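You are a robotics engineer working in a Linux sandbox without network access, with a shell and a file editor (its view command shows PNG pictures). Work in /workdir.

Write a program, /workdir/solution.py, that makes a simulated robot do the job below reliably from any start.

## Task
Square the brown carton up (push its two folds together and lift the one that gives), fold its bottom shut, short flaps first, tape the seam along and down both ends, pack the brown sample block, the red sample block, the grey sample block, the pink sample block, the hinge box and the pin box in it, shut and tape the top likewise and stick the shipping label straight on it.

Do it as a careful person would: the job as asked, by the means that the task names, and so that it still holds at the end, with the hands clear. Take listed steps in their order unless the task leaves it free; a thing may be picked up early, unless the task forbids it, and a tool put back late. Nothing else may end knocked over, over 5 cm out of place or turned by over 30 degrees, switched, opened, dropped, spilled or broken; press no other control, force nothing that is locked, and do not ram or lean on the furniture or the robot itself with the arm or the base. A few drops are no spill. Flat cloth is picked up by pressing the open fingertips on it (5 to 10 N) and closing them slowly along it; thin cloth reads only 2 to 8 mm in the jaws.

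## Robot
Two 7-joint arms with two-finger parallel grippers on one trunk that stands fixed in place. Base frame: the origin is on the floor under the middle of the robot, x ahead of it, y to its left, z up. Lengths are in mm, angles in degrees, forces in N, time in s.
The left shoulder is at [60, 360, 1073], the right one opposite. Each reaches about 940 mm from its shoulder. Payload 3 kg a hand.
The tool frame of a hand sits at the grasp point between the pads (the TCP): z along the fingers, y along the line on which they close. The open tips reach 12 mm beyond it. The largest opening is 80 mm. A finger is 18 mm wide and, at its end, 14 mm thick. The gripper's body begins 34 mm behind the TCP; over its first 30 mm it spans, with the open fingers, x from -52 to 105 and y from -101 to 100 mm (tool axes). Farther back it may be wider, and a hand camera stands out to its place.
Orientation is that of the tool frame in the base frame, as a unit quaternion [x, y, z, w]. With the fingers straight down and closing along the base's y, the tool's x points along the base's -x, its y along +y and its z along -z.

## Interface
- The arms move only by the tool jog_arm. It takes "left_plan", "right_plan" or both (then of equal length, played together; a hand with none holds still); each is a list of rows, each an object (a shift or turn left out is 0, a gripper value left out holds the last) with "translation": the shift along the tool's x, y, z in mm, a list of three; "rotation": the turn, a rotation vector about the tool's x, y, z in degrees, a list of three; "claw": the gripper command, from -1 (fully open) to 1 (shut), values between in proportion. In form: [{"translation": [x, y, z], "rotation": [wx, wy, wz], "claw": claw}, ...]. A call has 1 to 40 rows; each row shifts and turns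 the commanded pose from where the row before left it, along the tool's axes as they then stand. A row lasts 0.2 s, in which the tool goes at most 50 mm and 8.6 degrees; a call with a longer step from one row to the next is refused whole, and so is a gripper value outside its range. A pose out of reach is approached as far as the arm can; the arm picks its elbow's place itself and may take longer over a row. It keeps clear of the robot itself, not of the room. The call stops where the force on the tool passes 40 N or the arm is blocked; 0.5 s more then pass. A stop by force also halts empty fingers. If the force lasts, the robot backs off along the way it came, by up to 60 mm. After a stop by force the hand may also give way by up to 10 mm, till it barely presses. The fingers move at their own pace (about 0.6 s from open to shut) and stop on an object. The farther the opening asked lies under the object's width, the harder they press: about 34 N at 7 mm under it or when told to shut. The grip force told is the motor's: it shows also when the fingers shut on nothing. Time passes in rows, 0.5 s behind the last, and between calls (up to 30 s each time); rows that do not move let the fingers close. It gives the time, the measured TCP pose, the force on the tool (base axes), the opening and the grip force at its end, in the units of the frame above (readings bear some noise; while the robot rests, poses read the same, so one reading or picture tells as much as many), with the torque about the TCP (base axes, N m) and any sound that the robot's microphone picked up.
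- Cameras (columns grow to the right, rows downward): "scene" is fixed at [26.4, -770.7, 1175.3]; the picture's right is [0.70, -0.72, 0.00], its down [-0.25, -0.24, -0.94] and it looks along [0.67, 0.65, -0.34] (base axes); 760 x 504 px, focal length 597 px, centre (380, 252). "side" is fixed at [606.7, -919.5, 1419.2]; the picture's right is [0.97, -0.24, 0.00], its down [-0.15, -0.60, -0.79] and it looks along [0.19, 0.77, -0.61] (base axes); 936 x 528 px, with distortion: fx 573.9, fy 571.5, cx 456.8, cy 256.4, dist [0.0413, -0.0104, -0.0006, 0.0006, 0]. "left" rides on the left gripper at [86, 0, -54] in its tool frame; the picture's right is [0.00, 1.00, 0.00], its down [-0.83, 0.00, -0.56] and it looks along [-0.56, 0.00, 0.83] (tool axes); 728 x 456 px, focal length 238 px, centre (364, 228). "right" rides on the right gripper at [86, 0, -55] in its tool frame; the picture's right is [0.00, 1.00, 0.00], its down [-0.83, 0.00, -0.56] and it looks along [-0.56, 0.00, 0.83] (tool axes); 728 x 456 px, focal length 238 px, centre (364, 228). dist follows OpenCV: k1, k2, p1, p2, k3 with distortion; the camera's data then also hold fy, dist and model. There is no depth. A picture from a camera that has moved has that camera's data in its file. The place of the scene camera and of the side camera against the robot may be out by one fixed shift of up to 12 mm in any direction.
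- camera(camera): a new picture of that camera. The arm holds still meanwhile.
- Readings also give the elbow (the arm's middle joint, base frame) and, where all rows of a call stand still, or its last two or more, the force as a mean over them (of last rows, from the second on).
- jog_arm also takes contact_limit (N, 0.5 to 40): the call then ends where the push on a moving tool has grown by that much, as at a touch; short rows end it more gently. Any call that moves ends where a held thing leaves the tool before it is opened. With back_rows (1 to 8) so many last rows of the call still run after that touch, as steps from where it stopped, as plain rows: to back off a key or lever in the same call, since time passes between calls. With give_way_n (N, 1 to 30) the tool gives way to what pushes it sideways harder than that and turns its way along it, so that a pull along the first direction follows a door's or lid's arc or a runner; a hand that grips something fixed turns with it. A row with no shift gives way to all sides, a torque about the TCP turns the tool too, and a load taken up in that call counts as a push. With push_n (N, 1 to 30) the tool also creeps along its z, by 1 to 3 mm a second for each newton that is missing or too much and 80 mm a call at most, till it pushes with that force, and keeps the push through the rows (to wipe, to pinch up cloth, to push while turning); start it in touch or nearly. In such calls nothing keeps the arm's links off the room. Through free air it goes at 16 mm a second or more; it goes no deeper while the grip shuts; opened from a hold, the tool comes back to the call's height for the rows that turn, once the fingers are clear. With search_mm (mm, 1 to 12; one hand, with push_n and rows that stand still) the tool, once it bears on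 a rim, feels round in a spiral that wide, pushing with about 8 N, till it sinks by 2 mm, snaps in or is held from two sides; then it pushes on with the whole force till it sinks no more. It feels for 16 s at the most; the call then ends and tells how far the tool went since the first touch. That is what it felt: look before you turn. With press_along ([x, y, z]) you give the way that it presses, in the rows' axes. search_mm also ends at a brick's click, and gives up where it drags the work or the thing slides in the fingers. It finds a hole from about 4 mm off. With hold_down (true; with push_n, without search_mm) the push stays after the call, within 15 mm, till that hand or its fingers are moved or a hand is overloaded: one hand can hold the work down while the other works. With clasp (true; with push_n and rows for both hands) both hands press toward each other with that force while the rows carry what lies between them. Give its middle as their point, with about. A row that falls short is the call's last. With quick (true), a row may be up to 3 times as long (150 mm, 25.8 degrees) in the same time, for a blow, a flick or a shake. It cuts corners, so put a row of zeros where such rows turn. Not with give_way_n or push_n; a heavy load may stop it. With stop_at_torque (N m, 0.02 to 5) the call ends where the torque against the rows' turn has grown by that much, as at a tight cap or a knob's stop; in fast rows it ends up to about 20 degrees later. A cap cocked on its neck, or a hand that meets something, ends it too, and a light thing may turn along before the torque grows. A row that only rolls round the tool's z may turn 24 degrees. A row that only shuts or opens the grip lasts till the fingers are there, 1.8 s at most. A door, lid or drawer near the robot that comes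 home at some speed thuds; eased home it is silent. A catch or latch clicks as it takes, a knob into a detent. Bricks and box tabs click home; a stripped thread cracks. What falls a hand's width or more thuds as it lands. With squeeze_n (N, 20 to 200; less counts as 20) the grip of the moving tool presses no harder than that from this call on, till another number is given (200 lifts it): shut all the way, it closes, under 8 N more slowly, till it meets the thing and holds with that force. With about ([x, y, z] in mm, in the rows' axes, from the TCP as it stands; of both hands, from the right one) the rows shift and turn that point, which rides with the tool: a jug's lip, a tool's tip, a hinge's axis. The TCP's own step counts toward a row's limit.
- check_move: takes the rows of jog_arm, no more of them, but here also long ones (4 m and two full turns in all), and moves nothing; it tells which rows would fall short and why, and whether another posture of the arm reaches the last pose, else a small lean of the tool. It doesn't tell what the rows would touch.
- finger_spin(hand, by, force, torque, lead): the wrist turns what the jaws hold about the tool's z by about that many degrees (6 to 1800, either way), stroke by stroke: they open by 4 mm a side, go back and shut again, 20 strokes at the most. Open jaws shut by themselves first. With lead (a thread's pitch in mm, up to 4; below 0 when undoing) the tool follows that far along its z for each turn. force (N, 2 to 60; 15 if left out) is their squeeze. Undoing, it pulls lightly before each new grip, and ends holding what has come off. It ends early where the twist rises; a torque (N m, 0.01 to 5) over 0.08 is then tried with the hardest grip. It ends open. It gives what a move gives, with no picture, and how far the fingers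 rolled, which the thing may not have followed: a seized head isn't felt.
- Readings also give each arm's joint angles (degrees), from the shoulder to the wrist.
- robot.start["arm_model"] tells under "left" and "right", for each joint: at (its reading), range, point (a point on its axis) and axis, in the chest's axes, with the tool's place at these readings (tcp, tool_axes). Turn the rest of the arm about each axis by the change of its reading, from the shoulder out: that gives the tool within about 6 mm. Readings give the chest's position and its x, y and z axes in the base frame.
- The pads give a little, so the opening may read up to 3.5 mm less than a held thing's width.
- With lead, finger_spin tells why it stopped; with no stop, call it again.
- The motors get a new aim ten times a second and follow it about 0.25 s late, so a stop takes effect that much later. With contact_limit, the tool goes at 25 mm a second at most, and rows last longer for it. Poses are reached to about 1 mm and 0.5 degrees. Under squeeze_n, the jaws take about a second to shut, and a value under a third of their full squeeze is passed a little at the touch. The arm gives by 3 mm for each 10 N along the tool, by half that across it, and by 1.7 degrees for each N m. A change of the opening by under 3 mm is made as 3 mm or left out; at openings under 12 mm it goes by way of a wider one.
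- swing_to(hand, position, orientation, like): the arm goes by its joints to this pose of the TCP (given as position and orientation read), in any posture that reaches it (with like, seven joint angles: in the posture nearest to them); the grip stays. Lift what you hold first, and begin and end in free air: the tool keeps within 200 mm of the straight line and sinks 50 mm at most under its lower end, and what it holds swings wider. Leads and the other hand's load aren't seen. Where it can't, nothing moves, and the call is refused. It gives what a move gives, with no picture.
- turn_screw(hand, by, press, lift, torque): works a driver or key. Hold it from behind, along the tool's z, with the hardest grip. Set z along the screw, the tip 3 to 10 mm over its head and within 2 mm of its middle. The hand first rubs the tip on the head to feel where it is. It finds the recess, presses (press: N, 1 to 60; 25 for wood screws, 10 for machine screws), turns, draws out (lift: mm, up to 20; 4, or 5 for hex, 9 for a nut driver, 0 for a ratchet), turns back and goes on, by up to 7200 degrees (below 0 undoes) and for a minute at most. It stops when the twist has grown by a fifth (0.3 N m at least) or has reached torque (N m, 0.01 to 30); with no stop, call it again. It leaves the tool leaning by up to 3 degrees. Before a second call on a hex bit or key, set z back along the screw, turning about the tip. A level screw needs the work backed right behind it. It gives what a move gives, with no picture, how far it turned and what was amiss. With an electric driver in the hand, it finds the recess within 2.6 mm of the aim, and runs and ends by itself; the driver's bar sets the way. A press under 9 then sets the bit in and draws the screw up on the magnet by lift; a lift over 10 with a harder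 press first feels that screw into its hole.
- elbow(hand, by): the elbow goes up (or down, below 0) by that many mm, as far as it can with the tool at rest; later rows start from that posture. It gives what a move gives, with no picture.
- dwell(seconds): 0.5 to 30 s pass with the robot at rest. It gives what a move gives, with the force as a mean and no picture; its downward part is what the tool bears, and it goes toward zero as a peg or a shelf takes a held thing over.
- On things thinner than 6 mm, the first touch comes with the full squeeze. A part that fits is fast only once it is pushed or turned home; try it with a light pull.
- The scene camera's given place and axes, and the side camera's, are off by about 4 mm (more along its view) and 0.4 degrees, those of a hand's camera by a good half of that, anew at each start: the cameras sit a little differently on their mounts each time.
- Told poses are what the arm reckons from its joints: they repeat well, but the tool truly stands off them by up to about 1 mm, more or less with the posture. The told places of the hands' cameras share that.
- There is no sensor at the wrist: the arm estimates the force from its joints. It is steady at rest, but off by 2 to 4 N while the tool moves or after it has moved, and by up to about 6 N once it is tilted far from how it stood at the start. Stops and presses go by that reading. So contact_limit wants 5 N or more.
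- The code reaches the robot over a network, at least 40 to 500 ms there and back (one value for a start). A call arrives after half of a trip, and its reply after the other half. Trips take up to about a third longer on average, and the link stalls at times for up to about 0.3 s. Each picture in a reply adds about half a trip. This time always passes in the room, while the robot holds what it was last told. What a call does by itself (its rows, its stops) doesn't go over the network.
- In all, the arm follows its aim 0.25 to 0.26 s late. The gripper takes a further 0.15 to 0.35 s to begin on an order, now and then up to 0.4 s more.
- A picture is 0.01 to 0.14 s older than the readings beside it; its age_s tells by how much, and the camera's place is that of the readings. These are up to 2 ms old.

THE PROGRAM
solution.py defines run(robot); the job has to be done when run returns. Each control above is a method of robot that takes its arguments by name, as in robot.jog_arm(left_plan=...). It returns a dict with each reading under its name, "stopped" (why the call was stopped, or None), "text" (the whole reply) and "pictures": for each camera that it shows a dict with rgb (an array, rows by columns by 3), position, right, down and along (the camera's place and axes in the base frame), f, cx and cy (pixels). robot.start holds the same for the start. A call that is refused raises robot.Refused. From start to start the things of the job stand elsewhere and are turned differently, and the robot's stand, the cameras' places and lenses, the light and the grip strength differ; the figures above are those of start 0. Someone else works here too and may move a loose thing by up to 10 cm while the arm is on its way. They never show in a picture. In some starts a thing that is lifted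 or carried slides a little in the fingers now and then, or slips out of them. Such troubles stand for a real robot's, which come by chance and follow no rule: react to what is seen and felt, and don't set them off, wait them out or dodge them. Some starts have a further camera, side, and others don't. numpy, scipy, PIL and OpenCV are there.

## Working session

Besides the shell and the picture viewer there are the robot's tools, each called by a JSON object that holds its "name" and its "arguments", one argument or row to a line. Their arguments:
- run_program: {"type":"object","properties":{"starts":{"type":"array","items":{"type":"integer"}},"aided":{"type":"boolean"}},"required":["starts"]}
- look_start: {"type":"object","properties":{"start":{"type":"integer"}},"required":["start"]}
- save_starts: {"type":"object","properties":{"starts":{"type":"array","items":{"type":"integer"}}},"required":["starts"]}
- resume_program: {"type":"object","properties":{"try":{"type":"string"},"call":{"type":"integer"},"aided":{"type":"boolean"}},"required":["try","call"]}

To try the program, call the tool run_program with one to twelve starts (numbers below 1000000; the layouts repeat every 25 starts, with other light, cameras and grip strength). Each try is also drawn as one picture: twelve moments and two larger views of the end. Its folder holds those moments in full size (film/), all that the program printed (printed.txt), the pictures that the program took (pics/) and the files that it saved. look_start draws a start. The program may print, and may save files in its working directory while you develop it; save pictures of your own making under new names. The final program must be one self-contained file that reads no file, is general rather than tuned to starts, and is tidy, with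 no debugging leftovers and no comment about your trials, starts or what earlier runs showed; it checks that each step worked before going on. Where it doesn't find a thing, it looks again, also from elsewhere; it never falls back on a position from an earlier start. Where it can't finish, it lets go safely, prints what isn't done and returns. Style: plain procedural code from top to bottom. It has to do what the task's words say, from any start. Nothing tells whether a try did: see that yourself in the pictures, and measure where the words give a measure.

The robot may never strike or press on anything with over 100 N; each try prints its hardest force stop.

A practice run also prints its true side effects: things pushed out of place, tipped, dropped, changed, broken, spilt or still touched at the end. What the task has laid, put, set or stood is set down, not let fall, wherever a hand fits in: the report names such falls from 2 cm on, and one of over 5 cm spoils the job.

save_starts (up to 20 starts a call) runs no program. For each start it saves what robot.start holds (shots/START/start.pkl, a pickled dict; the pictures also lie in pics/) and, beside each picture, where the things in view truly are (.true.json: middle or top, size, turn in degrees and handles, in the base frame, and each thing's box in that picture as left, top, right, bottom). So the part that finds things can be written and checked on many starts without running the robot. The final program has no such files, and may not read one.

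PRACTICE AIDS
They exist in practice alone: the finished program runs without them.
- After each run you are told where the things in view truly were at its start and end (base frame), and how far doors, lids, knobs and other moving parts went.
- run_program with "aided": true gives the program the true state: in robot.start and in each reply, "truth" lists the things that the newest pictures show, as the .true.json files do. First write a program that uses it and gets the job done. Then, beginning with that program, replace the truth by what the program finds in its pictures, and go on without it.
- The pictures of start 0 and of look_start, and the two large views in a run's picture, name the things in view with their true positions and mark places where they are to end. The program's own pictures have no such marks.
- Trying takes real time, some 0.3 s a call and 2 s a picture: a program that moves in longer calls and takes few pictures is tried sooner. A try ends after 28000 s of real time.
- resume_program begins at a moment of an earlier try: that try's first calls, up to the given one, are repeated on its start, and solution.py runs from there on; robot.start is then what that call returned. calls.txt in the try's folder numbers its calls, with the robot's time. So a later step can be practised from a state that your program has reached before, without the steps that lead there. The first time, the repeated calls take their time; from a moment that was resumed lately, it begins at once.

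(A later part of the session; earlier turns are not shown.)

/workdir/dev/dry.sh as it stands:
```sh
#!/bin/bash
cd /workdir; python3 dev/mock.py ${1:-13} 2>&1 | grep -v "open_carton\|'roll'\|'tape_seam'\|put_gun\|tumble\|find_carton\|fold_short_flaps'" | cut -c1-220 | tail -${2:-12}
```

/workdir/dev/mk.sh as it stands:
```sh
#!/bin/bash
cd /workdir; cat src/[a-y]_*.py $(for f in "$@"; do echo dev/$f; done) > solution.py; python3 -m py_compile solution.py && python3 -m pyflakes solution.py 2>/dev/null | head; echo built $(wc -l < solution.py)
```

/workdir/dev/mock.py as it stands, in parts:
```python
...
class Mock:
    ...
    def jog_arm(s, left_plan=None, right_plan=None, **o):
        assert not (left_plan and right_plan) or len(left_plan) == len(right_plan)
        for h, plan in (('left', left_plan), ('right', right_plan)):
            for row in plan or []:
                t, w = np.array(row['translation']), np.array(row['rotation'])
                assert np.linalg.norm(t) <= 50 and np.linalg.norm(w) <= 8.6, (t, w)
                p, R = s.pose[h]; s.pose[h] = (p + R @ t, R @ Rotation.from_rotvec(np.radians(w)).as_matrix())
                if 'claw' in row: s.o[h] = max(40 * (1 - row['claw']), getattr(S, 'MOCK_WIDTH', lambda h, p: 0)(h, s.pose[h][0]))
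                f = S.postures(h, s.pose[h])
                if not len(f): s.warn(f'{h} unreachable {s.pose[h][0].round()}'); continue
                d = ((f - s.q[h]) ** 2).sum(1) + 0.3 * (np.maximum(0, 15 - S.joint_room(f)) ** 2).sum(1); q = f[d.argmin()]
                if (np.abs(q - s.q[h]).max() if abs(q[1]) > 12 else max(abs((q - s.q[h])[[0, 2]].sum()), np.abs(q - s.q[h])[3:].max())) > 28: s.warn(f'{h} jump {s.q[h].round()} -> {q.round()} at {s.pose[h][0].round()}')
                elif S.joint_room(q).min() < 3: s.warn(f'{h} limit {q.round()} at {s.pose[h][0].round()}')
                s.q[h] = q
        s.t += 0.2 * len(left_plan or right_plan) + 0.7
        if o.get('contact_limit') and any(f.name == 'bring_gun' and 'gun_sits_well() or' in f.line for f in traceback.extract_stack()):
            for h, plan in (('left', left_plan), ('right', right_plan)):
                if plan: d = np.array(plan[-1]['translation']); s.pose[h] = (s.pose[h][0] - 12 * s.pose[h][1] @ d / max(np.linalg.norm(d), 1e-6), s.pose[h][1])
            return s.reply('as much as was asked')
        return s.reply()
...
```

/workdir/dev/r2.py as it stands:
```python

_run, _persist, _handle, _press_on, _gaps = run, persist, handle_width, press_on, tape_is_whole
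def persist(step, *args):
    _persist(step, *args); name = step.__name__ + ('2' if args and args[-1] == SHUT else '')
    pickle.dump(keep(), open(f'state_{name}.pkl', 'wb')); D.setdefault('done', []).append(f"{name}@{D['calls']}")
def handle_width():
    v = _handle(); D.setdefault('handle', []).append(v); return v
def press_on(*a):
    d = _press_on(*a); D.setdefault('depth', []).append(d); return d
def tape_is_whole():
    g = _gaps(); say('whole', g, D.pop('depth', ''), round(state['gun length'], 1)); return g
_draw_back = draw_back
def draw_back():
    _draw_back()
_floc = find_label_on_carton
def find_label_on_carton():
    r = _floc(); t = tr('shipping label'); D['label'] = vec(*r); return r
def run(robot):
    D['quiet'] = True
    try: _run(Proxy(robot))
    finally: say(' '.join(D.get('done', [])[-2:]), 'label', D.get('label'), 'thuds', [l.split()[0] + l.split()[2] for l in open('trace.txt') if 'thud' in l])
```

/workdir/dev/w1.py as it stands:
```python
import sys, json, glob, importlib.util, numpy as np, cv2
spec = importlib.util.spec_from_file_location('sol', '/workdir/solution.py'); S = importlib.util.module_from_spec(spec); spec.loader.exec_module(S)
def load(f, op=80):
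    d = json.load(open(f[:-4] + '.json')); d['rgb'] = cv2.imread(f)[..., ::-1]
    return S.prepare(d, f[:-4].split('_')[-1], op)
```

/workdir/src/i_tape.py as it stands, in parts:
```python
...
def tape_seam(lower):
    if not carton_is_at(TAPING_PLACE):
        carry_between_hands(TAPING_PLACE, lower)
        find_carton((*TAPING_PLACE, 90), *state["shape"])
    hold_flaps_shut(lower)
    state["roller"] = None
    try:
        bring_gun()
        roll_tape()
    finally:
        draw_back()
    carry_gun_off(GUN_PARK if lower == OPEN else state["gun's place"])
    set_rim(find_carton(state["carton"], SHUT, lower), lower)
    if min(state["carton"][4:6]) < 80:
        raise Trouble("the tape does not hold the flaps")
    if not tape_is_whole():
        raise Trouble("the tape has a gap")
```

```bash
cd /workdir && sed -i "s/f.name == 'bring_gun' and 'gun_sits_well() or' in f.line/f.name == 'feel_gun_length'/" dev/mock.py && cat dev/walls.py && python3 dev/walls.py /tmp/w.png runs/078_start7/carton484.pkl runs/078_start8/carton4[89]*.pkl runs/078_start11/carton5[01]*.pkl 2>&1 | tail -3; ls runs/078_start8/carton4* runs/078_start11/carton[45]*
```

```text
# walls.py out file.pkl ... : the two end walls (and top) of the carton, rectified, 2 px per mm
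import sys, pickle; exec(open('/workdir/dev/w1.py').read())
rows = []
for a in sys.argv[2:]:
    d = pickle.load(open(a, 'rb')); m, R = S.carton_pose(d['v'], False, d['lower']); row = []
    for s in (1, -1):
        p = max(d['pics'], key=lambda p: s * (p['position'] - m) @ R[:, 1])
        z, x = np.mgrid[62:-62:-0.5, -60:60:0.5]
        px = S.project(p, m + np.stack([x, np.full(x.shape, 123.5 * s), z], -1) @ R.T).astype(np.float32)
        im = cv2.remap(p['rgb'][..., ::-1].copy(), px[..., 0], px[..., 1], cv2.INTER_CUBIC); im = np.uint8(np.clip(im * (150 / im.mean((0, 1)).max()), 0, 255))
        for k in range(-52, 53, 13): cv2.line(im, (0, 124 - 2 * k), (12 if k % 52 else 30, 124 - 2 * k), (255, 255, 255), 1)
        cv2.putText(im, a.split('/')[-2][-7:] + a[-7:-4] + ('+' if s > 0 else '-'), (40, 12), 0, 0.4, (255, 255, 0), 1); row.append(im)
    rows.append(np.hstack(row))
while len(rows) % 2: rows.append(0 * rows[0])
cv2.imwrite(sys.argv[1], np.vstack([np.hstack(rows[i:i + 2]) for i in range(0, len(rows), 2)]))
runs/078_start11/carton410.pkl
runs/078_start11/carton417.pkl
runs/078_start11/carton424.pkl
runs/078_start11/carton433.pkl
runs/078_start11/carton490.pkl
runs/078_start11/carton503.pkl
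runs/078_start11/carton518.pkl
runs/078_start11/carton529.pkl
runs/078_start11/carton539.pkl
runs/078_start8/carton404.pkl
runs/078_start8/carton411.pkl
runs/078_start8/carton418.pkl
runs/078_start8/carton427.pkl
runs/078_start8/carton486.pkl
runs/078_start8/carton499.pkl
```

```bash
cd /workdir && python3 dev/walls.py /tmp/w.png runs/078_start7/carton207.pkl runs/078_start7/carton471.pkl runs/078_start8/carton486.pkl runs/078_start11/carton490.pkl runs/078_start14/carton19*.pkl runs/078_start14/carton55*.pkl; ls runs/078_start14/carton19* runs/078_start14/carton55*
```

```text
runs/078_start14/carton191.pkl
runs/078_start14/carton198.pkl
runs/078_start14/carton553.pkl
```

View /tmp/w.png

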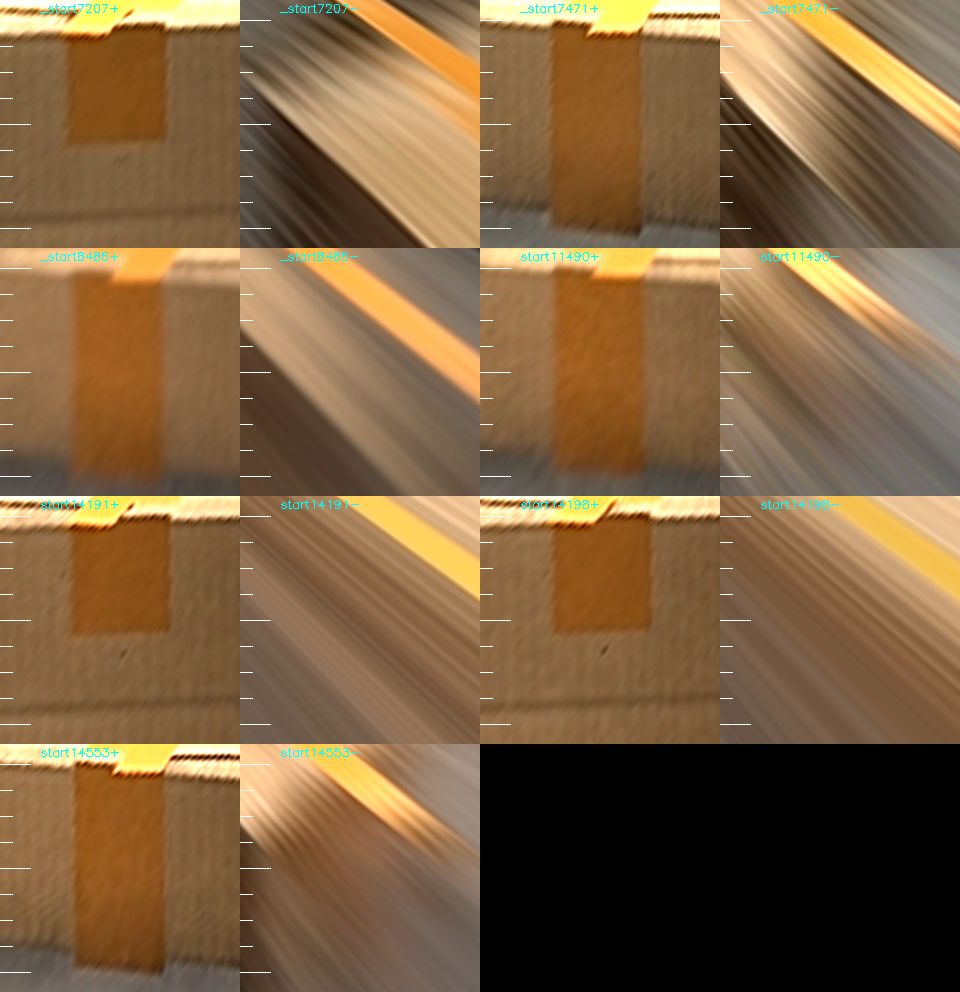

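```bash
cd /workdir && awk '$1>=150 && $1<=181' runs/078_start14/trace.txt | sed -e 's/ T\[[^]]*\]//g; s/ q\[[^]]*\]//g' | cut -c1-130; for r in runs/07[78]_start*; do grep -A2 " bring_gun.*|" $r/trace.txt | grep " roll " | sed -e 's/ T\[[^]]*\]//g; s/ q\[[^]]*\]//g' | cut -c1-110 | sed -n 2p; done; sed -i 's/if min(state\["carton"\]\[4:6\]) < 80:/if min(state["carton"][4:6]) < 68:/' src/i_tape.py; bash dev/mk.sh dbg.py r2.py && bash dev/dry.sh 13
```

```text
150 322.7 settle   
151 324.9 roll [892, -424, 1005] F[2.7, -3.4, -4.5] o22.6  heard: rip
152 326.5 roll [892, -424, 1022] F[2.0, -3.5, -4.1] o22.6  
153 328.2 roll [892, -424, 1043] F[3.0, -2.9, -4.7] o22.6  
154 334.0 roll [805, -357, 1116] F[0.4, -2.7, -5.4] o22.0  
155 335.4 settle   
156 337.0 roll [800, -352, 1110] F[1.6, -2.2, 1.8] o22.0  heard: snap, rip
157 338.9 roll [783, -339, 1109] F[1.9, -2.7, 3.1] o22.0  heard: rip
158 340.7 roll [768, -328, 1109] F[2.2, -3.1, 4.5] o22.0  heard: rip
159 342.5 roll [752, -315, 1109] F[1.3, -3.0, 5.2] o22.0  heard: rip
160 344.3 roll [736, -303, 1109] F[2.0, -2.5, 5.8] o22.0  heard: rip
161 346.1 roll [720, -291, 1109] F[1.8, -2.8, 6.4] o22.0  heard: rip
162 351.3 let_flaps_go [698, -151, 976] F[-2.8, -2.4, 0.5] o0.0  
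163 352.7 roll_tape [680, -174, 953] F[-1.3, -1.7, 1.2] o0.0  
164 354.0 settle   
165 355.5 roll_tape [679, -175, 944] F[-3.5, -1.8, 13.0] o0.0  
166 357.3 roll [704, -279, 1110] F[2.4, -2.4, 6.4] o22.0  heard: rip
167 359.1 roll [689, -267, 1109] F[2.2, -2.2, 6.2] o22.0  heard: rip
168 360.9 roll [673, -255, 1110] F[2.5, -1.9, 6.0] o22.0  heard: rip
169 362.7 roll [656, -243, 1110] F[1.4, -1.4, 8.0] o22.0  heard: rip
170 364.5 roll [641, -231, 1110] F[1.9, -1.7, 7.4] o22.0  heard: rip
171 366.7 roll [616, -212, 1107] F[2.1, -1.9, 1.9] o22.0  heard: rip
172 375.2 roll [473, -102, 1032] F[1.8, -1.6, -3.5] o22.0  
173 376.5 settle   
174 378.0 roll [478, -106, 1032] F[1.2, -1.6, -3.5] o22.0  
175 379.2 roll [479, -106, 1032] F[-0.9, 0.1, -3.1] o22.0  
176 380.4 roll [480, -107, 1032] F[-1.7, 0.9, -3.2] o22.0  heard: rip
177 381.9 roll [482, -108, 1020] F[-1.8, 1.1, -2.7] o22.3  
178 383.7 roll [482, -109, 998] F[-2.5, 1.6, -2.6] o22.3  heard: rip
179 387.6 roll [514, -133, 1022] F[-0.6, 0.6, -2.9] o22.3  heard: snap
180 389.5 let_flaps_go [697, -151, 977] F[-1.6, -1.8, -2.0] o0.0  
181 392.9 draw_back [635, 98, 1117] F[-1.3, -3.7, -2.6] o0.0  
430 962.8 roll [894, -451, 903] F[-2.9, -1.5, -4.5] o22.0  
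562 1121.0 roll [892, -449, 900] F[-2.0, 1.3, -4.9] o21.9  
471 863.6 roll [893, -445, 901] F[-1.0, -1.1, -4.2] o22.0  
392 788.9 roll [894, -448, 901] F[0.7, -0.1, -4.7] o21.9  
449 978.8 roll [897, -451, 903] F[-2.3, -1.0, -2.0] o22.1  
236 509.8 roll [916, -415, 982] F[1.5, -1.3, -3.2] o22.0  
410 797.8 roll [899, -440, 902] F[-2.4, -3.4, -7.5] o22.0  
477 899.6 roll [888, -443, 900] F[-3.4, 0.2, -6.3] o21.9  
429 831.8 roll [893, -447, 902] F[-0.4, 0.5, -3.0] o22.0  
443 850.6 roll [894, -447, 901] F[-0.1, 1.2, -3.0] o21.9  
built 1851
   WARN ('lift_gun_off', 1421) right limit [ -62.   94.  118. -100.  113.  210.   22.] at [ 710. -295. 1188.]
   WARN ('carry_gun', 741) right limit [-57.  85. 107. -78. 146. 212.  -8.] at [ 756. -329. 1181.]
   WARN ('carry_gun', 741) right jump [-37.  99. 113. -39. 113. 213. -78.] -> [-48.  69.  66. -78.  79. 177.   6.] at [ 887. -454.  954.]
[152 323s] whole False [0, 0, 0, 0, 0] 175.0
   WARN ('approach_item', 992) left limit [  32.   23.  -56. -112.   23.  120. -162.] at [621. 167. 990.]
   WARN ('approach_item', 993) left limit [   9.   18.  -30. -115.   12.  130. -162.] at [625. 164. 956.]
   WARN ('bring_item', 1027) left limit [  -5.   29.  -14. -117.   12.  144. -162.] at [625. 165. 838.]
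   WARN ('bring_item', 1028) left limit [ -10.   38.   -9. -114.   12.  152. -162.] at [625. 165. 763.]
   WARN ('bring_item', 1029) left limit [ -10.   38.   -9. -114.   12.  152. -162.] at [625. 165. 763.]
   WARN ('bring_item', 1031) left limit [  -9.   37.   -9. -115.   12.  151. -162.] at [625. 165. 770.]
[397 784s] whole False [0, 0, 0, 0, 0] 175.0
The carton is packed, taped and labelled.
```

{"name": "run_program", "arguments": {
  "starts": [2,3,5,9,12,16,18,19,21,22,23,24],
  "aided": true
}}

```text
start 2: the program ran to its end; ended at 1043 s after 523 calls; force stops 0; side effects: none; picture: runs/081_start2/film.png
truly, at the start (base frame, mm): brown carton middle [735.0, -205.0, 742.0], turned -90.0 degrees; sample block middle [592.0, 147.0, 751.0], turned 164.0 degrees; brown carton inside top [690.0, -205.0, 828.0], turned -90.0 degrees; sample block middle [670.0, -5.0, 751.0], turned -103.0 degrees; sample block middle [708.0, 196.0, 751.0], turned 53.0 degrees; sample block middle [654.0, 75.0, 751.0], turned 2.0 degrees; hinge box middle [773.0, 30.0, 756.0], turned -86.0 degrees; pin box middle [847.0, 160.0, 756.0], turned 83.0 degrees; shipping label middle [865.0, 25.0, 815.0], turned -90.0 degrees; brown carton back bottom flap middle [641.0, -375.0, 752.0], turned to 0.0 degrees (shut 90.0, open 0.0); brown carton right bottom flap middle [645.0, -410.0, 745.0], turned to -0.0 degrees (shut 90.0, open 0.0); brown carton back wall middle [735.0, -375.0, 752.0], turned to 178.0 degrees (shut 90.0, open 0.0); brown carton front bottom flap middle [641.0, -205.0, 742.0], turned to 0.0 degrees (shut 90.0, open 0.0); brown carton left bottom flap middle [645.0, -170.0, 749.0], turned to 0.0 degrees (shut 90.0, open 0.0);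 brown carton right wall middle [735.0, -410.0, 745.0], turned to 2.0 degrees (shut 90.0, open 0.0); brown carton left wall middle [735.0, -170.0, 749.0], turned to 2.0 degrees (shut 90.0, open 0.0)
truly, at the end (base frame, mm): brown carton middle [693.0, -263.0, 792.0], turned -54.0 degrees; sample block middle [657.0, -289.0, 754.0], turned -144.0 degrees; brown carton inside top [623.0, -313.0, 748.0], turned -54.0 degrees; sample block middle [589.0, -339.0, 755.0], turned -143.0 degrees; sample block middle [659.0, -288.0, 776.0], turned 36.0 degrees; sample block middle [588.0, -340.0, 776.0], turned 37.0 degrees; hinge box middle [659.0, -288.0, 803.0], turned 36.0 degrees; pin box middle [589.0, -339.0, 803.0], turned 37.0 degrees; shipping label middle [596.0, -344.0, 845.0], turned -145.0 degrees; red tape gun middle [730.0, -626.0, 769.0], turned 11.0 degrees; brown carton left top flap middle [580.0, -251.0, 839.0], turned to 90.8 degrees (shut 90.0, open 0.0); brown carton right wall middle [696.0, -415.0, 792.0], turned to 87.8 degrees (shut 90.0, open 0.0); brown carton right top flap middle [669.0, -381.0, 839.0], turned to 90.9 degrees (shut 90.0, open 0.0); brown carton front top flap middle [658.0, -288.0, 843.0], turned to 90.2 degrees (shut 90.0, open 0.0); brown carton left wall middle [554.0, -217.0, 792.0], turned to 87.8 degrees (shut 90.0, open 0.0); brown carton back top flap middle [591.0, -344.0, 843.0], turned to 90.2 degrees (shut 90.0, open 0.0)
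truly, parts that move: brown carton back bottom flap turns from 90 (shut) to 0 (open) degrees: 0 at the start, -2.8 to 90.4 on the way, 90 at the end; brown carton right bottom flap turns from 90 (shut) to 0 (open) degrees: -0 at the start, -0.1 to 172 on the way, 89.7 at the end; brown carton back wall turns from 90 (shut) to 0 (open) degrees: 178 at the start, 84.3 to 178 on the way, 92.2 at the end; brown carton front bottom flap turns from 90 (shut) to 0 (open) degrees: 0 at the start, 0 to 90.3 on the way, 90 at the end; brown carton left bottom flap turns from 90 (shut) to 0 (open) degrees: 0 at the start, 0 to 172 on the way, 89.7 at the end; brown carton right wall turns from 90 (shut) to 0 (open) degrees: 2 at the start, 2 to 95.7 on the way, 87.8 at the end; brown carton left wall turns from 90 (shut) to 0 (open) degrees: 2 at the start, 2 to 95.7 on the way, 87.8 at the end; brown carton back top flap turns from 90 (shut) to 0 (open) degrees: 0 at the start, 0 to 90.3 on the way, 90.2 at the end
[179 379s] whole True [0, 2, 0, 4, 0] 170.5
[475 941s] whole True [0, 0, 0, 4, 0] 170.6
The carton is packed, taped and labelled.
[523 1042s] press_label@521 put_gun_back@523 label [-40.6  -4.5   0.4] thuds []

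start 3: the program ran to its end; ended at 648 s after 322 calls; force stops 0; side effects: none; picture: runs/081_start3/film.png
truly, at the start (base frame, mm): brown carton middle [646.0, -241.0, 742.0], turned -88.0 degrees; sample block middle [588.0, -49.0, 751.0], turned 135.0 degrees; brown carton inside top [601.0, -242.0, 828.0], turned -88.0 degrees; sample block middle [599.0, 64.0, 751.0], turned -178.0 degrees; sample block middle [676.0, -16.0, 751.0], turned -92.0 degrees; sample block middle [706.0, 227.0, 751.0], turned -18.0 degrees; hinge box middle [763.0, 37.0, 756.0], turned -74.0 degrees; pin box middle [858.0, 188.0, 756.0], turned -88.0 degrees; shipping label middle [855.0, 0.0, 815.0], turned -100.0 degrees; brown carton left wall middle [645.0, -206.0, 749.0], turned to 2.0 degrees (shut 90.0, open 0.0); brown carton left bottom flap middle [555.0, -208.0, 749.0], turned to 0.0 degrees (shut 90.0, open 0.0); brown carton front bottom flap middle [552.0, -243.0, 742.0], turned to 0.0 degrees (shut 90.0, open 0.0); brown carton back wall middle [651.0, -410.0, 752.0], turned to 178.0 degrees (shut 90.0, open 0.0); brown carton back bottom flap middle [557.0, -413.0, 752.0], turned to 0.0 degrees (shut 90.0, open 0.0); brown carton left top flap middle [735.0, -203.0, 749.0], turned to 0.0 degrees (shut 90.0, open 0.0); brown carton front top flap middle [739.0, -238.0, 742.0], turned to 0.0 degrees (shut 90.0, open 0.0)
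truly, at the end (base frame, mm): brown carton middle [695.0, -173.0, 792.0], turned -90.0 degrees; sample block middle [651.0, -174.0, 755.0], turned 0.0 degrees; brown carton inside top [609.0, -173.0, 748.0], turned -90.0 degrees; sample block middle [601.0, -8.0, 764.0], turned 152.0 degrees; sample block middle [699.0, 135.0, 751.0], turned -1.0 degrees; sample block middle [706.0, 227.0, 751.0], turned -18.0 degrees; hinge box middle [763.0, 37.0, 756.0], turned -74.0 degrees; pin box middle [858.0, 188.0, 756.0], turned -88.0 degrees; shipping label middle [855.0, 0.0, 815.0], turned -100.0 degrees; brown carton left top flap middle [609.0, -54.0, 882.0], turned to -0.2 degrees (shut 90.0, open 0.0); brown carton right top flap middle [608.0, -297.0, 882.0], turned to 0.6 degrees (shut 90.0, open 0.0); brown carton left wall middle [609.0, -54.0, 792.0], turned to 87.8 degrees (shut 90.0, open 0.0); brown carton front top flap middle [695.0, -173.0, 886.0], turned to 0.4 degrees (shut 90.0, open 0.0); brown carton back top flap middle [523.0, -179.0, 886.0], turned to 1.2 degrees (shut 90.0, open 0.0); brown carton right wall middle [608.0, -298.0, 792.0], turned to 87.8 degrees (shut 90.0, open 0.0); brown carton left bottom flap middle [610.0, -97.0, 746.0], turned to 90.0 degrees (shut 90.0, open 0.0)
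truly, parts that move: brown carton left wall turns from 90 (shut) to 0 (open) degrees: 2 at the start, 2 to 95.6 on the way, 87.8 at the end; brown carton left bottom flap turns from 90 (shut) to 0 (open) degrees: 0 at the start, -0.6 to 172 on the way, 90 at the end; brown carton front bottom flap turns from 90 (shut) to 0 (open) degrees: 0 at the start, 0 to 90.3 on the way, 90.2 at the end; brown carton back wall turns from 90 (shut) to 0 (open) degrees: 178 at the start, 84.4 to 178 on the way, 92.2 at the end; brown carton back bottom flap turns from 90 (shut) to 0 (open) degrees: 0 at the start, -2.6 to 90.4 on the way, 90.3 at the end; brown carton left top flap turns from 90 (shut) to 0 (open) degrees: 0 at the start, -0.3 to 0 on the way, -0.2 at the end; brown carton front top flap turns from 90 (shut) to 0 (open) degrees: 0 at the start, 0 to 0.7 on the way, 0.4 at the end; brown carton right wall turns from 90 (shut) to 0 (open) degrees: 2 at the start, 2 to 95.6 on the way, 87.8 at the end
[208 438s] whole True [0, 0, 0, 4, 0] 170.0
pack_items: the red sample block was not found
pack_items: the red sample block was not found
pack_items: the red sample block was not found
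pack_items: the red sample block was not found
Stopped, because it went wrong four times. Not done: pack it, carry it to the taping place, fold the top's short flaps, fold the top's long flaps, tape the top, carry it to the labelling place, take the label, lay it on the carton, press it down, put the tape gun back.
[322 648s] park_gun@210 turn_carton_over@236 label None thuds ['268bring_item']

start 5: the program ran to its end; ended at 1173 s after 569 calls; force stops 0; side effects: none; picture: runs/081_start5/film.png
truly, at the start (base frame, mm): brown carton middle [737.0, -156.0, 742.0], turned -99.0 degrees; sample block middle [624.0, 94.0, 751.0], turned -86.0 degrees; brown carton inside top [693.0, -149.0, 828.0], turned -99.0 degrees; sample block middle [572.0, 218.0, 751.0], turned 78.0 degrees; sample block middle [877.0, 221.0, 751.0], turned -134.0 degrees; sample block middle [748.0, 270.0, 751.0], turned 76.0 degrees; hinge box middle [737.0, 92.0, 756.0], turned 106.0 degrees; pin box middle [665.0, 251.0, 756.0], turned -68.0 degrees; shipping label middle [907.0, 81.0, 815.0], turned -111.0 degrees; brown carton back bottom flap middle [618.0, -310.0, 752.0], turned to 0.0 degrees (shut 90.0, open 0.0); brown carton front bottom flap middle [644.0, -142.0, 742.0], turned to 0.0 degrees (shut 90.0, open 0.0); brown carton left bottom flap middle [653.0, -108.0, 749.0], turned to 0.0 degrees (shut 90.0, open 0.0); brown carton back wall middle [711.0, -324.0, 752.0], turned to 178.0 degrees (shut 90.0, open 0.0); brown carton right bottom flap middle [617.0, -345.0, 745.0], turned to -0.0 degrees (shut 90.0, open 0.0); brown carton left wall middle [742.0, -121.0, 749.0], turned to 2.0 degrees (shut 90.0, open 0.0); brown carton right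 wall middle [706.0, -359.0, 745.0], turned to 2.0 degrees (shut 90.0, open 0.0)
truly, at the end (base frame, mm): brown carton middle [697.0, -264.0, 792.0], turned -55.0 degrees; sample block middle [659.0, -292.0, 754.0], turned 35.0 degrees; brown carton inside top [626.0, -314.0, 748.0], turned -55.0 degrees; sample block middle [590.0, -342.0, 754.0], turned -145.0 degrees; sample block middle [661.0, -291.0, 776.0], turned -145.0 degrees; sample block middle [591.0, -341.0, 776.0], turned 35.0 degrees; hinge box middle [659.0, -292.0, 803.0], turned -145.0 degrees; pin box middle [591.0, -340.0, 803.0], turned -145.0 degrees; shipping label middle [597.0, -344.0, 845.0], turned -145.0 degrees; red tape gun middle [851.0, -560.0, 769.0], turned 6.0 degrees; brown carton right wall middle [698.0, -417.0, 792.0], turned to 87.7 degrees (shut 90.0, open 0.0); brown carton right top flap middle [672.0, -382.0, 838.0], turned to 91.0 degrees (shut 90.0, open 0.0); brown carton left top flap middle [583.0, -252.0, 838.0], turned to 91.0 degrees (shut 90.0, open 0.0); brown carton right bottom flap middle [672.0, -382.0, 745.0], turned to 89.7 degrees (shut 90.0, open 0.0); brown carton left wall middle [557.0, -218.0, 792.0], turned to 87.7 degrees (shut 90.0, open 0.0); brown carton front top flap middle [661.0, -289.0, 843.0], turned to 90.2 degrees (shut 90.0, open 0.0)
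truly, parts that move: brown carton back bottom flap turns from 90 (shut) to 0 (open) degrees: 0 at the start, -2.7 to 90.3 on the way, 90 at the end; brown carton front bottom flap turns from 90 (shut) to 0 (open) degrees: 0 at the start, 0 to 90.3 on the way, 90 at the end; brown carton left bottom flap turns from 90 (shut) to 0 (open) degrees: 0 at the start, 0 to 172 on the way, 89.7 at the end; brown carton back wall turns from 90 (shut) to 0 (open) degrees: 178 at the start, 85.7 to 178 on the way, 92.3 at the end; brown carton right bottom flap turns from 90 (shut) to 0 (open) degrees: -0 at the start, -0 to 172 on the way, 89.7 at the end; brown carton left wall turns from 90 (shut) to 0 (open) degrees: 2 at the start, 2 to 94.3 on the way, 87.7 at the end; brown carton right wall turns from 90 (shut) to 0 (open) degrees: 2 at the start, 2 to 94.3 on the way, 87.7 at the end; brown carton right top flap turns from 90 (shut) to 0 (open) degrees: -0 at the start, -0.4 to 172 on the way, 91 at the end
[161 346s] whole True [0, 0, 0, 4, 0] 171.6
tape_seam: the tape does not hold the flaps
[521 1070s] whole True [0, 0, 0, 4, 0, 0, 0, 0, 4, 0] 171.1
The carton is packed, taped and labelled.
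[569 1173s] press_label@567 put_gun_back@569 label [-40.6  -4.5  -0.1] thuds []

start 9: the program ran to its end; ended at 1086 s after 486 calls; force stops 0; side effects: none; picture: runs/081_start9/film.png
truly, at the start (base frame, mm): brown carton middle [669.0, -239.0, 742.0], turned -89.0 degrees; sample block middle [603.0, -41.0, 751.0], turned -126.0 degrees; brown carton inside top [625.0, -240.0, 828.0], turned -89.0 degrees; sample block middle [604.0, 65.0, 751.0], turned 149.0 degrees; sample block middle [741.0, 5.0, 751.0], turned 126.0 degrees; sample block middle [712.0, 172.0, 751.0], turned 90.0 degrees; hinge box middle [788.0, 137.0, 756.0], turned -86.0 degrees; pin box middle [796.0, 236.0, 756.0], turned -71.0 degrees; shipping label middle [879.0, -8.0, 815.0], turned -107.0 degrees; brown carton left bottom flap middle [578.0, -206.0, 749.0], turned to 0.0 degrees (shut 90.0, open 0.0); brown carton front bottom flap middle [575.0, -241.0, 742.0], turned to 0.0 degrees (shut 90.0, open 0.0); brown carton back bottom flap middle [579.0, -411.0, 752.0], turned to 0.0 degrees (shut 90.0, open 0.0); brown carton left wall middle [668.0, -204.0, 749.0], turned to 2.0 degrees (shut 90.0, open 0.0); brown carton right bottom flap middle [584.0, -446.0, 745.0], turned to -0.0 degrees (shut 90.0, open 0.0); brown carton back wall middle [673.0, -409.0, 752.0], turned to 178.0 degrees (shut 90.0, open 0.0); brown carton right wall middle [674.0, -444.0, 745.0], turned to 2.0 degrees (shut 90.0, open 0.0)
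truly, at the end (base frame, mm): brown carton middle [695.0, -263.0, 792.0], turned -54.0 degrees; sample block middle [660.0, -291.0, 754.0], turned -144.0 degrees; brown carton inside top [624.0, -314.0, 748.0], turned -54.0 degrees; sample block middle [591.0, -340.0, 754.0], turned 36.0 degrees; sample block middle [660.0, -290.0, 776.0], turned -144.0 degrees; sample block middle [591.0, -341.0, 776.0], turned 36.0 degrees; hinge box middle [658.0, -290.0, 803.0], turned 36.0 degrees; pin box middle [592.0, -339.0, 803.0], turned -144.0 degrees; shipping label middle [597.0, -343.0, 845.0], turned -144.0 degrees; red tape gun middle [810.0, -597.0, 769.0], turned 12.0 degrees; brown carton right wall middle [698.0, -415.0, 792.0], turned to 87.8 degrees (shut 90.0, open 0.0); brown carton left top flap middle [581.0, -252.0, 839.0], turned to 90.6 degrees (shut 90.0, open 0.0); brown carton right top flap middle [671.0, -381.0, 838.0], turned to 91.6 degrees (shut 90.0, open 0.0); brown carton front top flap middle [660.0, -288.0, 843.0], turned to 90.2 degrees (shut 90.0, open 0.0); brown carton left wall middle [555.0, -218.0, 792.0], turned to 87.8 degrees (shut 90.0, open 0.0); brown carton right bottom flap middle [671.0, -381.0, 745.0], turned to 89.7 degrees (shut 90.0, open 0.0)
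truly, parts that move: brown carton left bottom flap turns from 90 (shut) to 0 (open) degrees: 0 at the start, 0 to 172 on the way, 89.7 at the end; brown carton front bottom flap turns from 90 (shut) to 0 (open) degrees: 0 at the start, 0 to 90.3 on the way, 90 at the end; brown carton back bottom flap turns from 90 (shut) to 0 (open) degrees: 0 at the start, -2.5 to 90.3 on the way, 90 at the end; brown carton left wall turns from 90 (shut) to 0 (open) degrees: 2 at the start, 2 to 94.5 on the way, 87.8 at the end; brown carton right bottom flap turns from 90 (shut) to 0 (open) degrees: -0 at the start, -0 to 172 on the way, 89.7 at the end; brown carton back wall turns from 90 (shut) to 0 (open) degrees: 178 at the start, 85.5 to 178 on the way, 92.2 at the end; brown carton right wall turns from 90 (shut) to 0 (open) degrees: 2 at the start, 2 to 94.5 on the way, 87.8 at the end; brown carton back top flap turns from 90 (shut) to 0 (open) degrees: 0 at the start, 0 to 90.3 on the way, 90.2 at the end
[187 424s] whole True [0, 2, 0, 2, 0] 171.8
[438 976s] whole True [0, 0, 0, 4, 0] 173.4
The carton is packed, taped and labelled.
[486 1086s] press_label@484 put_gun_back@486 label [-39.8  -3.6  -1.1] thuds []

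start 12: the program ran to its end; ended at 563 s after 285 calls; force stops 1, the hardest at 40 N; side effects: none; picture: runs/081_start12/film.png
truly, at the start (base frame, mm): brown carton middle [730.0, -267.0, 742.0], turned -72.0 degrees; sample block middle [575.0, -89.0, 751.0], turned 75.0 degrees; brown carton inside top [688.0, -281.0, 828.0], turned -72.0 degrees; sample block middle [606.0, 88.0, 751.0], turned 0.0 degrees; sample block middle [667.0, -13.0, 751.0], turned -14.0 degrees; sample block middle [625.0, 175.0, 751.0], turned 117.0 degrees; hinge box middle [765.0, -39.0, 756.0], turned -92.0 degrees; pin box middle [783.0, 129.0, 756.0], turned -101.0 degrees; shipping label middle [861.0, -14.0, 815.0], turned -106.0 degrees; brown carton left bottom flap middle [634.0, -262.0, 749.0], turned to 0.0 degrees (shut 90.0, open 0.0); brown carton front bottom flap middle [641.0, -296.0, 742.0], turned to 0.0 degrees (shut 90.0, open 0.0); label feeder middle [886.0, -21.0, 777.0], turned -106.0 degrees; brown carton back bottom flap middle [694.0, -458.0, 752.0], turned to 0.0 degrees (shut 90.0, open 0.0); brown carton left wall middle [719.0, -234.0, 749.0], turned to 2.0 degrees (shut 90.0, open 0.0); brown carton right bottom flap middle [708.0, -490.0, 745.0], turned to -0.0 degrees (shut 90.0, open 0.0); brown carton back wall middle [783.0, -428.0, 752.0], turned to 178.0 degrees (shut 90.0, open 0.0)
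truly, at the end (base frame, mm): brown carton middle [629.0, -324.0, 876.0], turned -38.0 degrees; sample block middle [715.0, 223.0, 751.0], turned 90.0 degrees; brown carton inside top [682.0, -256.0, 921.0], turned -38.0 degrees; sample block middle [606.0, 88.0, 751.0], turned 0.0 degrees; sample block middle [610.0, 285.0, 751.0], turned 0.0 degrees; sample block middle [625.0, 175.0, 751.0], turned 117.0 degrees; hinge box middle [749.0, 52.0, 756.0], turned -95.0 degrees; pin box middle [783.0, 129.0, 756.0], turned -101.0 degrees; shipping label middle [861.0, -14.0, 815.0], turned -106.0 degrees; brown carton front bottom flap middle [650.0, -297.0, 953.0], turned to 53.4 degrees (shut 90.0, open 0.0); brown carton right bottom flap middle [748.0, -305.0, 922.0], turned to 91.7 degrees (shut 90.0, open 0.0); brown carton right wall middle [781.0, -333.0, 876.0], turned to 87.7 degrees (shut 90.0, open 0.0); brown carton back bottom flap middle [720.0, -219.0, 953.0], turned to 53.5 degrees (shut 90.0, open 0.0); brown carton left bottom flap middle [622.0, -210.0, 922.0], turned to 91.6 degrees (shut 90.0, open 0.0); brown carton left wall middle [589.0, -182.0, 876.0], turned to 87.7 degrees (shut 90.0, open 0.0); brown carton back wall middle [741.0, -192.0, 876.0], turned to 92.3 degrees (shut 90.0, open 0.0)
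truly, parts that move: brown carton left bottom flap turns from 90 (shut) to 0 (open) degrees: 0 at the start, -0.3 to 172 on the way, 91.6 at the end; brown carton front bottom flap turns from 90 (shut) to 0 (open) degrees: 0 at the start, 0 to 90.3 on the way, 53.4 at the end; brown carton back bottom flap turns from 90 (shut) to 0 (open) degrees: 0 at the start, -3.4 to 90.3 on the way, 53.5 at the end; brown carton left wall turns from 90 (shut) to 0 (open) degrees: 2 at the start, 2 to 94.5 on the way, 87.7 at the end; brown carton right bottom flap turns from 90 (shut) to 0 (open) degrees: -0 at the start, -0.1 to 172 on the way, 91.7 at the end; brown carton back wall turns from 90 (shut) to 0 (open) degrees: 178 at the start, 85.5 to 178 on the way, 92.3 at the end; brown carton right top flap turns from 90 (shut) to 0 (open) degrees: -0 at the start, -0.1 to 0.3 on the way, -0.1 at the end; brown carton back top flap turns from 90 (shut) to 0 (open) degrees: 0 at the start, 0 to 0.1 on the way, 0 at the end
tape_seam: stopped in row 8 (left hand): the force on the tool passed its limit at 40 N (the readings are from after the stop); the commanded pose is now the measured one
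tape_seam: the tape gun was not found
tape_seam: the tape gun was not found
tape_seam: the tape gun was not found
Stopped, because it went wrong four times. Not done: tape the bottom, lay the tape gun aside again, turn the carton over, pack it, carry it to the taping place, fold the top's short flaps, fold the top's long flaps, tape the top, carry it to the labelling place, take the label, lay it on the carton, press it down, put the tape gun back.
[285 563s] fold_short_flaps@137 fold_long_flaps@144 label None thuds ['171roll']

start 16: the program ran to its end; ended at 1121 s after 505 calls; force stops 0; side effects: none; picture: runs/081_start16/film.png
truly, at the start (base frame, mm): brown carton middle [735.0, -105.0, 742.0], turned -90.0 degrees; sample block middle [676.0, 275.0, 751.0], turned 176.0 degrees; brown carton inside top [690.0, -105.0, 828.0], turned -90.0 degrees; sample block middle [597.0, 145.0, 751.0], turned 132.0 degrees; sample block middle [681.0, 95.0, 751.0], turned -93.0 degrees; sample block middle [814.0, 250.0, 751.0], turned 127.0 degrees; hinge box middle [761.0, 95.0, 756.0], turned -88.0 degrees; pin box middle [591.0, 282.0, 756.0], turned 88.0 degrees; shipping label middle [865.0, 125.0, 815.0], turned -90.0 degrees; brown carton front bottom flap middle [641.0, -105.0, 742.0], turned to 0.0 degrees (shut 90.0, open 0.0); brown carton left bottom flap middle [645.0, -70.0, 749.0], turned to 0.0 degrees (shut 90.0, open 0.0); brown carton back bottom flap middle [641.0, -275.0, 752.0], turned to 0.0 degrees (shut 90.0, open 0.0); brown carton left wall middle [735.0, -70.0, 749.0], turned to 2.0 degrees (shut 90.0, open 0.0); brown carton right bottom flap middle [645.0, -310.0, 745.0], turned to -0.0 degrees (shut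 90.0, open 0.0); brown carton back wall middle [735.0, -275.0, 752.0], turned to 178.0 degrees (shut 90.0, open 0.0); brown carton right wall middle [735.0, -311.0, 745.0], turned to 2.0 degrees (shut 90.0, open 0.0)
truly, at the end (base frame, mm): brown carton middle [697.0, -265.0, 792.0], turned -54.0 degrees; sample block middle [660.0, -296.0, 754.0], turned 36.0 degrees; brown carton inside top [626.0, -316.0, 748.0], turned -54.0 degrees; sample block middle [592.0, -345.0, 755.0], turned 36.0 degrees; sample block middle [663.0, -294.0, 776.0], turned -143.0 degrees; sample block middle [592.0, -345.0, 776.0], turned 36.0 degrees; hinge box middle [661.0, -295.0, 803.0], turned -144.0 degrees; pin box middle [593.0, -345.0, 803.0], turned 36.0 degrees; shipping label middle [593.0, -341.0, 845.0], turned -145.0 degrees; red tape gun middle [729.0, -527.0, 769.0], turned 10.0 degrees; brown carton right wall middle [699.0, -417.0, 792.0], turned to 87.7 degrees (shut 90.0, open 0.0); brown carton right top flap middle [672.0, -383.0, 838.0], turned to 91.5 degrees (shut 90.0, open 0.0); brown carton back top flap middle [594.0, -346.0, 843.0], turned to 90.2 degrees (shut 90.0, open 0.0); brown carton back wall middle [559.0, -371.0, 792.0], turned to 92.3 degrees (shut 90.0, open 0.0); brown carton left top flap middle [583.0, -253.0, 838.0], turned to 91.5 degrees (shut 90.0, open 0.0); brown carton front top flap middle [661.0, -290.0, 843.0], turned to 90.2 degrees (shut 90.0, open 0.0)
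truly, parts that move: brown carton front bottom flap turns from 90 (shut) to 0 (open) degrees: 0 at the start, 0 to 90.3 on the way, 90 at the end; brown carton left bottom flap turns from 90 (shut) to 0 (open) degrees: 0 at the start, 0 to 172 on the way, 89.7 at the end; brown carton back bottom flap turns from 90 (shut) to 0 (open) degrees: 0 at the start, -2.8 to 90.3 on the way, 90 at the end; brown carton left wall turns from 90 (shut) to 0 (open) degrees: 2 at the start, 2 to 94.3 on the way, 87.7 at the end; brown carton right bottom flap turns from 90 (shut) to 0 (open) degrees: -0 at the start, -0.4 to 172 on the way, 89.7 at the end; brown carton back wall turns from 90 (shut) to 0 (open) degrees: 178 at the start, 85.7 to 178 on the way, 92.3 at the end; brown carton right wall turns from 90 (shut) to 0 (open) degrees: 2 at the start, 2 to 94.3 on the way, 87.7 at the end; brown carton left top flap turns from 90 (shut) to 0 (open) degrees: 0 at the start, -0.6 to 172 on the way, 91.5 at the end
[161 374s] whole True [0, 0, 0, 4, 0] 169.2
[428 950s] whole True [0, 0, 0, 6, 0] 171.3
The carton is packed, taped and labelled.
[505 1120s] press_label@474 put_gun_back@505 label [-42.    1.   -0.9] thuds ['420carry_gun']

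start 18: the program ran to its end; ended at 1029 s after 490 calls; force stops 0; side effects: none; picture: runs/081_start18/film.png
truly, at the start (base frame, mm): brown carton middle [744.0, -165.0, 742.0], turned -92.0 degrees; sample block middle [599.0, 34.0, 751.0], turned -75.0 degrees; brown carton inside top [700.0, -163.0, 828.0], turned -92.0 degrees; sample block middle [757.0, 30.0, 751.0], turned -109.0 degrees; sample block middle [674.0, 39.0, 751.0], turned 93.0 degrees; sample block middle [602.0, 126.0, 751.0], turned -92.0 degrees; hinge box middle [759.0, 138.0, 756.0], turned 56.0 degrees; pin box middle [710.0, 271.0, 756.0], turned -36.0 degrees; shipping label middle [885.0, 75.0, 815.0], turned -56.0 degrees; brown carton back bottom flap middle [644.0, -331.0, 752.0], turned to 0.0 degrees (shut 90.0, open 0.0); brown carton front bottom flap middle [651.0, -161.0, 742.0], turned to 0.0 degrees (shut 90.0, open 0.0); brown carton left bottom flap middle [656.0, -126.0, 749.0], turned to 0.0 degrees (shut 90.0, open 0.0); brown carton back wall middle [737.0, -334.0, 752.0], turned to 178.0 degrees (shut 90.0, open 0.0); brown carton right bottom flap middle [646.0, -366.0, 745.0], turned to -0.0 degrees (shut 90.0, open 0.0); brown carton left wall middle [746.0, -130.0, 749.0], turned to 2.0 degrees (shut 90.0, open 0.0); brown carton right wall middle [736.0, -370.0, 745.0], turned to 2.0 degrees (shut 90.0, open 0.0)
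truly, at the end (base frame, mm): brown carton middle [694.0, -261.0, 792.0], turned -55.0 degrees; sample block middle [658.0, -291.0, 754.0], turned 35.0 degrees; brown carton inside top [623.0, -311.0, 748.0], turned -55.0 degrees; sample block middle [589.0, -339.0, 755.0], turned 35.0 degrees; sample block middle [660.0, -290.0, 776.0], turned -144.0 degrees; sample block middle [590.0, -339.0, 776.0], turned 35.0 degrees; hinge box middle [659.0, -292.0, 803.0], turned -145.0 degrees; pin box middle [590.0, -339.0, 803.0], turned -145.0 degrees; shipping label middle [593.0, -342.0, 845.0], turned -145.0 degrees; red tape gun middle [770.0, -554.0, 769.0], turned -5.0 degrees; brown carton right wall middle [695.0, -414.0, 792.0], turned to 87.8 degrees (shut 90.0, open 0.0); brown carton right top flap middle [669.0, -379.0, 838.0], turned to 91.1 degrees (shut 90.0, open 0.0); brown carton right bottom flap middle [669.0, -379.0, 745.0], turned to 89.7 degrees (shut 90.0, open 0.0); brown carton back top flap middle [591.0, -342.0, 843.0], turned to 90.2 degrees (shut 90.0, open 0.0); brown carton left top flap middle [581.0, -249.0, 838.0], turned to 91.6 degrees (shut 90.0, open 0.0); brown carton back wall middle [556.0, -366.0, 792.0], turned to 92.2 degrees (shut 90.0, open 0.0)
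truly, parts that move: brown carton back bottom flap turns from 90 (shut) to 0 (open) degrees: 0 at the start, -3.4 to 90.3 on the way, 90 at the end; brown carton front bottom flap turns from 90 (shut) to 0 (open) degrees: 0 at the start, 0 to 90.3 on the way, 90 at the end; brown carton left bottom flap turns from 90 (shut) to 0 (open) degrees: 0 at the start, 0 to 172 on the way, 89.7 at the end; brown carton back wall turns from 90 (shut) to 0 (open) degrees: 178 at the start, 85.5 to 178 on the way, 92.2 at the end; brown carton right bottom flap turns from 90 (shut) to 0 (open) degrees: -0 at the start, -0.1 to 172 on the way, 89.7 at the end; brown carton left wall turns from 90 (shut) to 0 (open) degrees: 2 at the start, 2 to 94.5 on the way, 87.8 at the end; brown carton right wall turns from 90 (shut) to 0 (open) degrees: 2 at the start, 2 to 94.5 on the way, 87.8 at the end; brown carton right top flap turns from 90 (shut) to 0 (open) degrees: -0 at the start, -0.2 to 172 on the way, 91.1 at the end
[163 358s] whole True [0, 4, 0, 4, 0] 172.0
[442 922s] whole True [0, 0, 0, 4, 0] 173.3
The carton is packed, taped and labelled.
[490 1028s] press_label@488 put_gun_back@490 label [-42.3  -2.9  -0.7] thuds []

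start 19: the program ran to its end; ended at 659 s after 324 calls; force stops 0; side effects: sp grey was dropped, not set down; sample block was let fall 8 cm into its place; picture: runs/081_start19/film.png
truly, at the start (base frame, mm): brown carton middle [735.0, -205.0, 742.0], turned -90.0 degrees; sample block middle [676.0, 193.0, 751.0], turned 142.0 degrees; brown carton inside top [690.0, -205.0, 828.0], turned -90.0 degrees; sample block middle [601.0, 100.0, 751.0], turned -92.0 degrees; sample block middle [671.0, -40.0, 751.0], turned 82.0 degrees; sample block middle [681.0, 100.0, 751.0], turned -88.0 degrees; hinge box middle [752.0, -21.0, 756.0], turned 2.0 degrees; pin box middle [775.0, 76.0, 756.0], turned 134.0 degrees; shipping label middle [865.0, 25.0, 815.0], turned -90.0 degrees; brown carton back bottom flap middle [641.0, -375.0, 752.0], turned to 0.0 degrees (shut 90.0, open 0.0); brown carton front bottom flap middle [641.0, -205.0, 742.0], turned to 0.0 degrees (shut 90.0, open 0.0); brown carton left bottom flap middle [645.0, -170.0, 749.0], turned to 0.0 degrees (shut 90.0, open 0.0); brown carton back wall middle [735.0, -375.0, 752.0], turned to 178.0 degrees (shut 90.0, open 0.0); brown carton right bottom flap middle [645.0, -410.0, 745.0], turned to -0.0 degrees (shut 90.0, open 0.0); brown carton left wall middle [735.0, -170.0, 749.0], turned to 2.0 degrees (shut 90.0, open 0.0); brown carton right wall middle [735.0, -411.0, 745.0], turned to 2.0 degrees (shut 90.0, open 0.0)
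truly, at the end (base frame, mm): brown carton middle [695.0, -173.0, 792.0], turned -90.0 degrees; sample block middle [650.0, -173.0, 755.0], turned -180.0 degrees; brown carton inside top [608.0, -173.0, 748.0], turned -90.0 degrees; sample block middle [565.0, -174.0, 755.0], turned 0.0 degrees; sample block middle [666.0, 192.0, 751.0], turned 98.0 degrees; sample block middle [681.0, 100.0, 751.0], turned -88.0 degrees; hinge box middle [745.0, 285.0, 756.0], turned 0.0 degrees; pin box middle [775.0, 76.0, 756.0], turned 134.0 degrees; shipping label middle [865.0, 25.0, 815.0], turned -90.0 degrees; brown carton left top flap middle [608.0, -54.0, 882.0], turned to -0.2 degrees (shut 90.0, open 0.0); brown carton right top flap middle [608.0, -297.0, 882.0], turned to 0.5 degrees (shut 90.0, open 0.0); brown carton left wall middle [608.0, -54.0, 792.0], turned to 87.8 degrees (shut 90.0, open 0.0); brown carton front top flap middle [695.0, -173.0, 886.0], turned to 0.0 degrees (shut 90.0, open 0.0); brown carton back top flap middle [522.0, -179.0, 886.0], turned to 1.3 degrees (shut 90.0, open 0.0); brown carton right wall middle [608.0, -298.0, 792.0], turned to 87.8 degrees (shut 90.0, open 0.0); brown carton left bottom flap middle [610.0, -97.0, 746.0], turned to 90.0 degrees (shut 90.0, open 0.0)
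truly, parts that move: brown carton back bottom flap turns from 90 (shut) to 0 (open) degrees: 0 at the start, -3 to 90.3 on the way, 90.3 at the end; brown carton front bottom flap turns from 90 (shut) to 0 (open) degrees: 0 at the start, 0 to 90.3 on the way, 90.2 at the end; brown carton left bottom flap turns from 90 (shut) to 0 (open) degrees: 0 at the start, -0.1 to 172 on the way, 90 at the end; brown carton back wall turns from 90 (shut) to 0 (open) degrees: 178 at the start, 85.2 to 178 on the way, 92.2 at the end; brown carton right bottom flap turns from 90 (shut) to 0 (open) degrees: -0 at the start, -0.3 to 172 on the way, 90 at the end; brown carton left wall turns from 90 (shut) to 0 (open) degrees: 2 at the start, 2 to 94.8 on the way, 87.8 at the end; brown carton right wall turns from 90 (shut) to 0 (open) degrees: 2 at the start, 2 to 94.8 on the way, 87.8 at the end; brown carton back top flap turns from 90 (shut) to 0 (open) degrees: 0 at the start, 0 to 1.3 on the way, 1.3 at the end
[194 412s] whole True [0, 0, 0, 2, 0] 171.1
pack_items: the grey sample block was not found
pack_items: the grey sample block was not found
pack_items: the grey sample block was not found
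pack_items: the grey sample block was not found
Stopped, because it went wrong four times. Not done: pack it, carry it to the taping place, fold the top's short flaps, fold the top's long flaps, tape the top, carry it to the labelling place, take the label, lay it on the carton, press it down, put the tape gun back.
[324 659s] park_gun@196 turn_carton_over@222 label None thuds []

start 21: the program ran to its end; ended at 1081 s after 553 calls; force stops 0; side effects: none; picture: runs/081_start21/film.png
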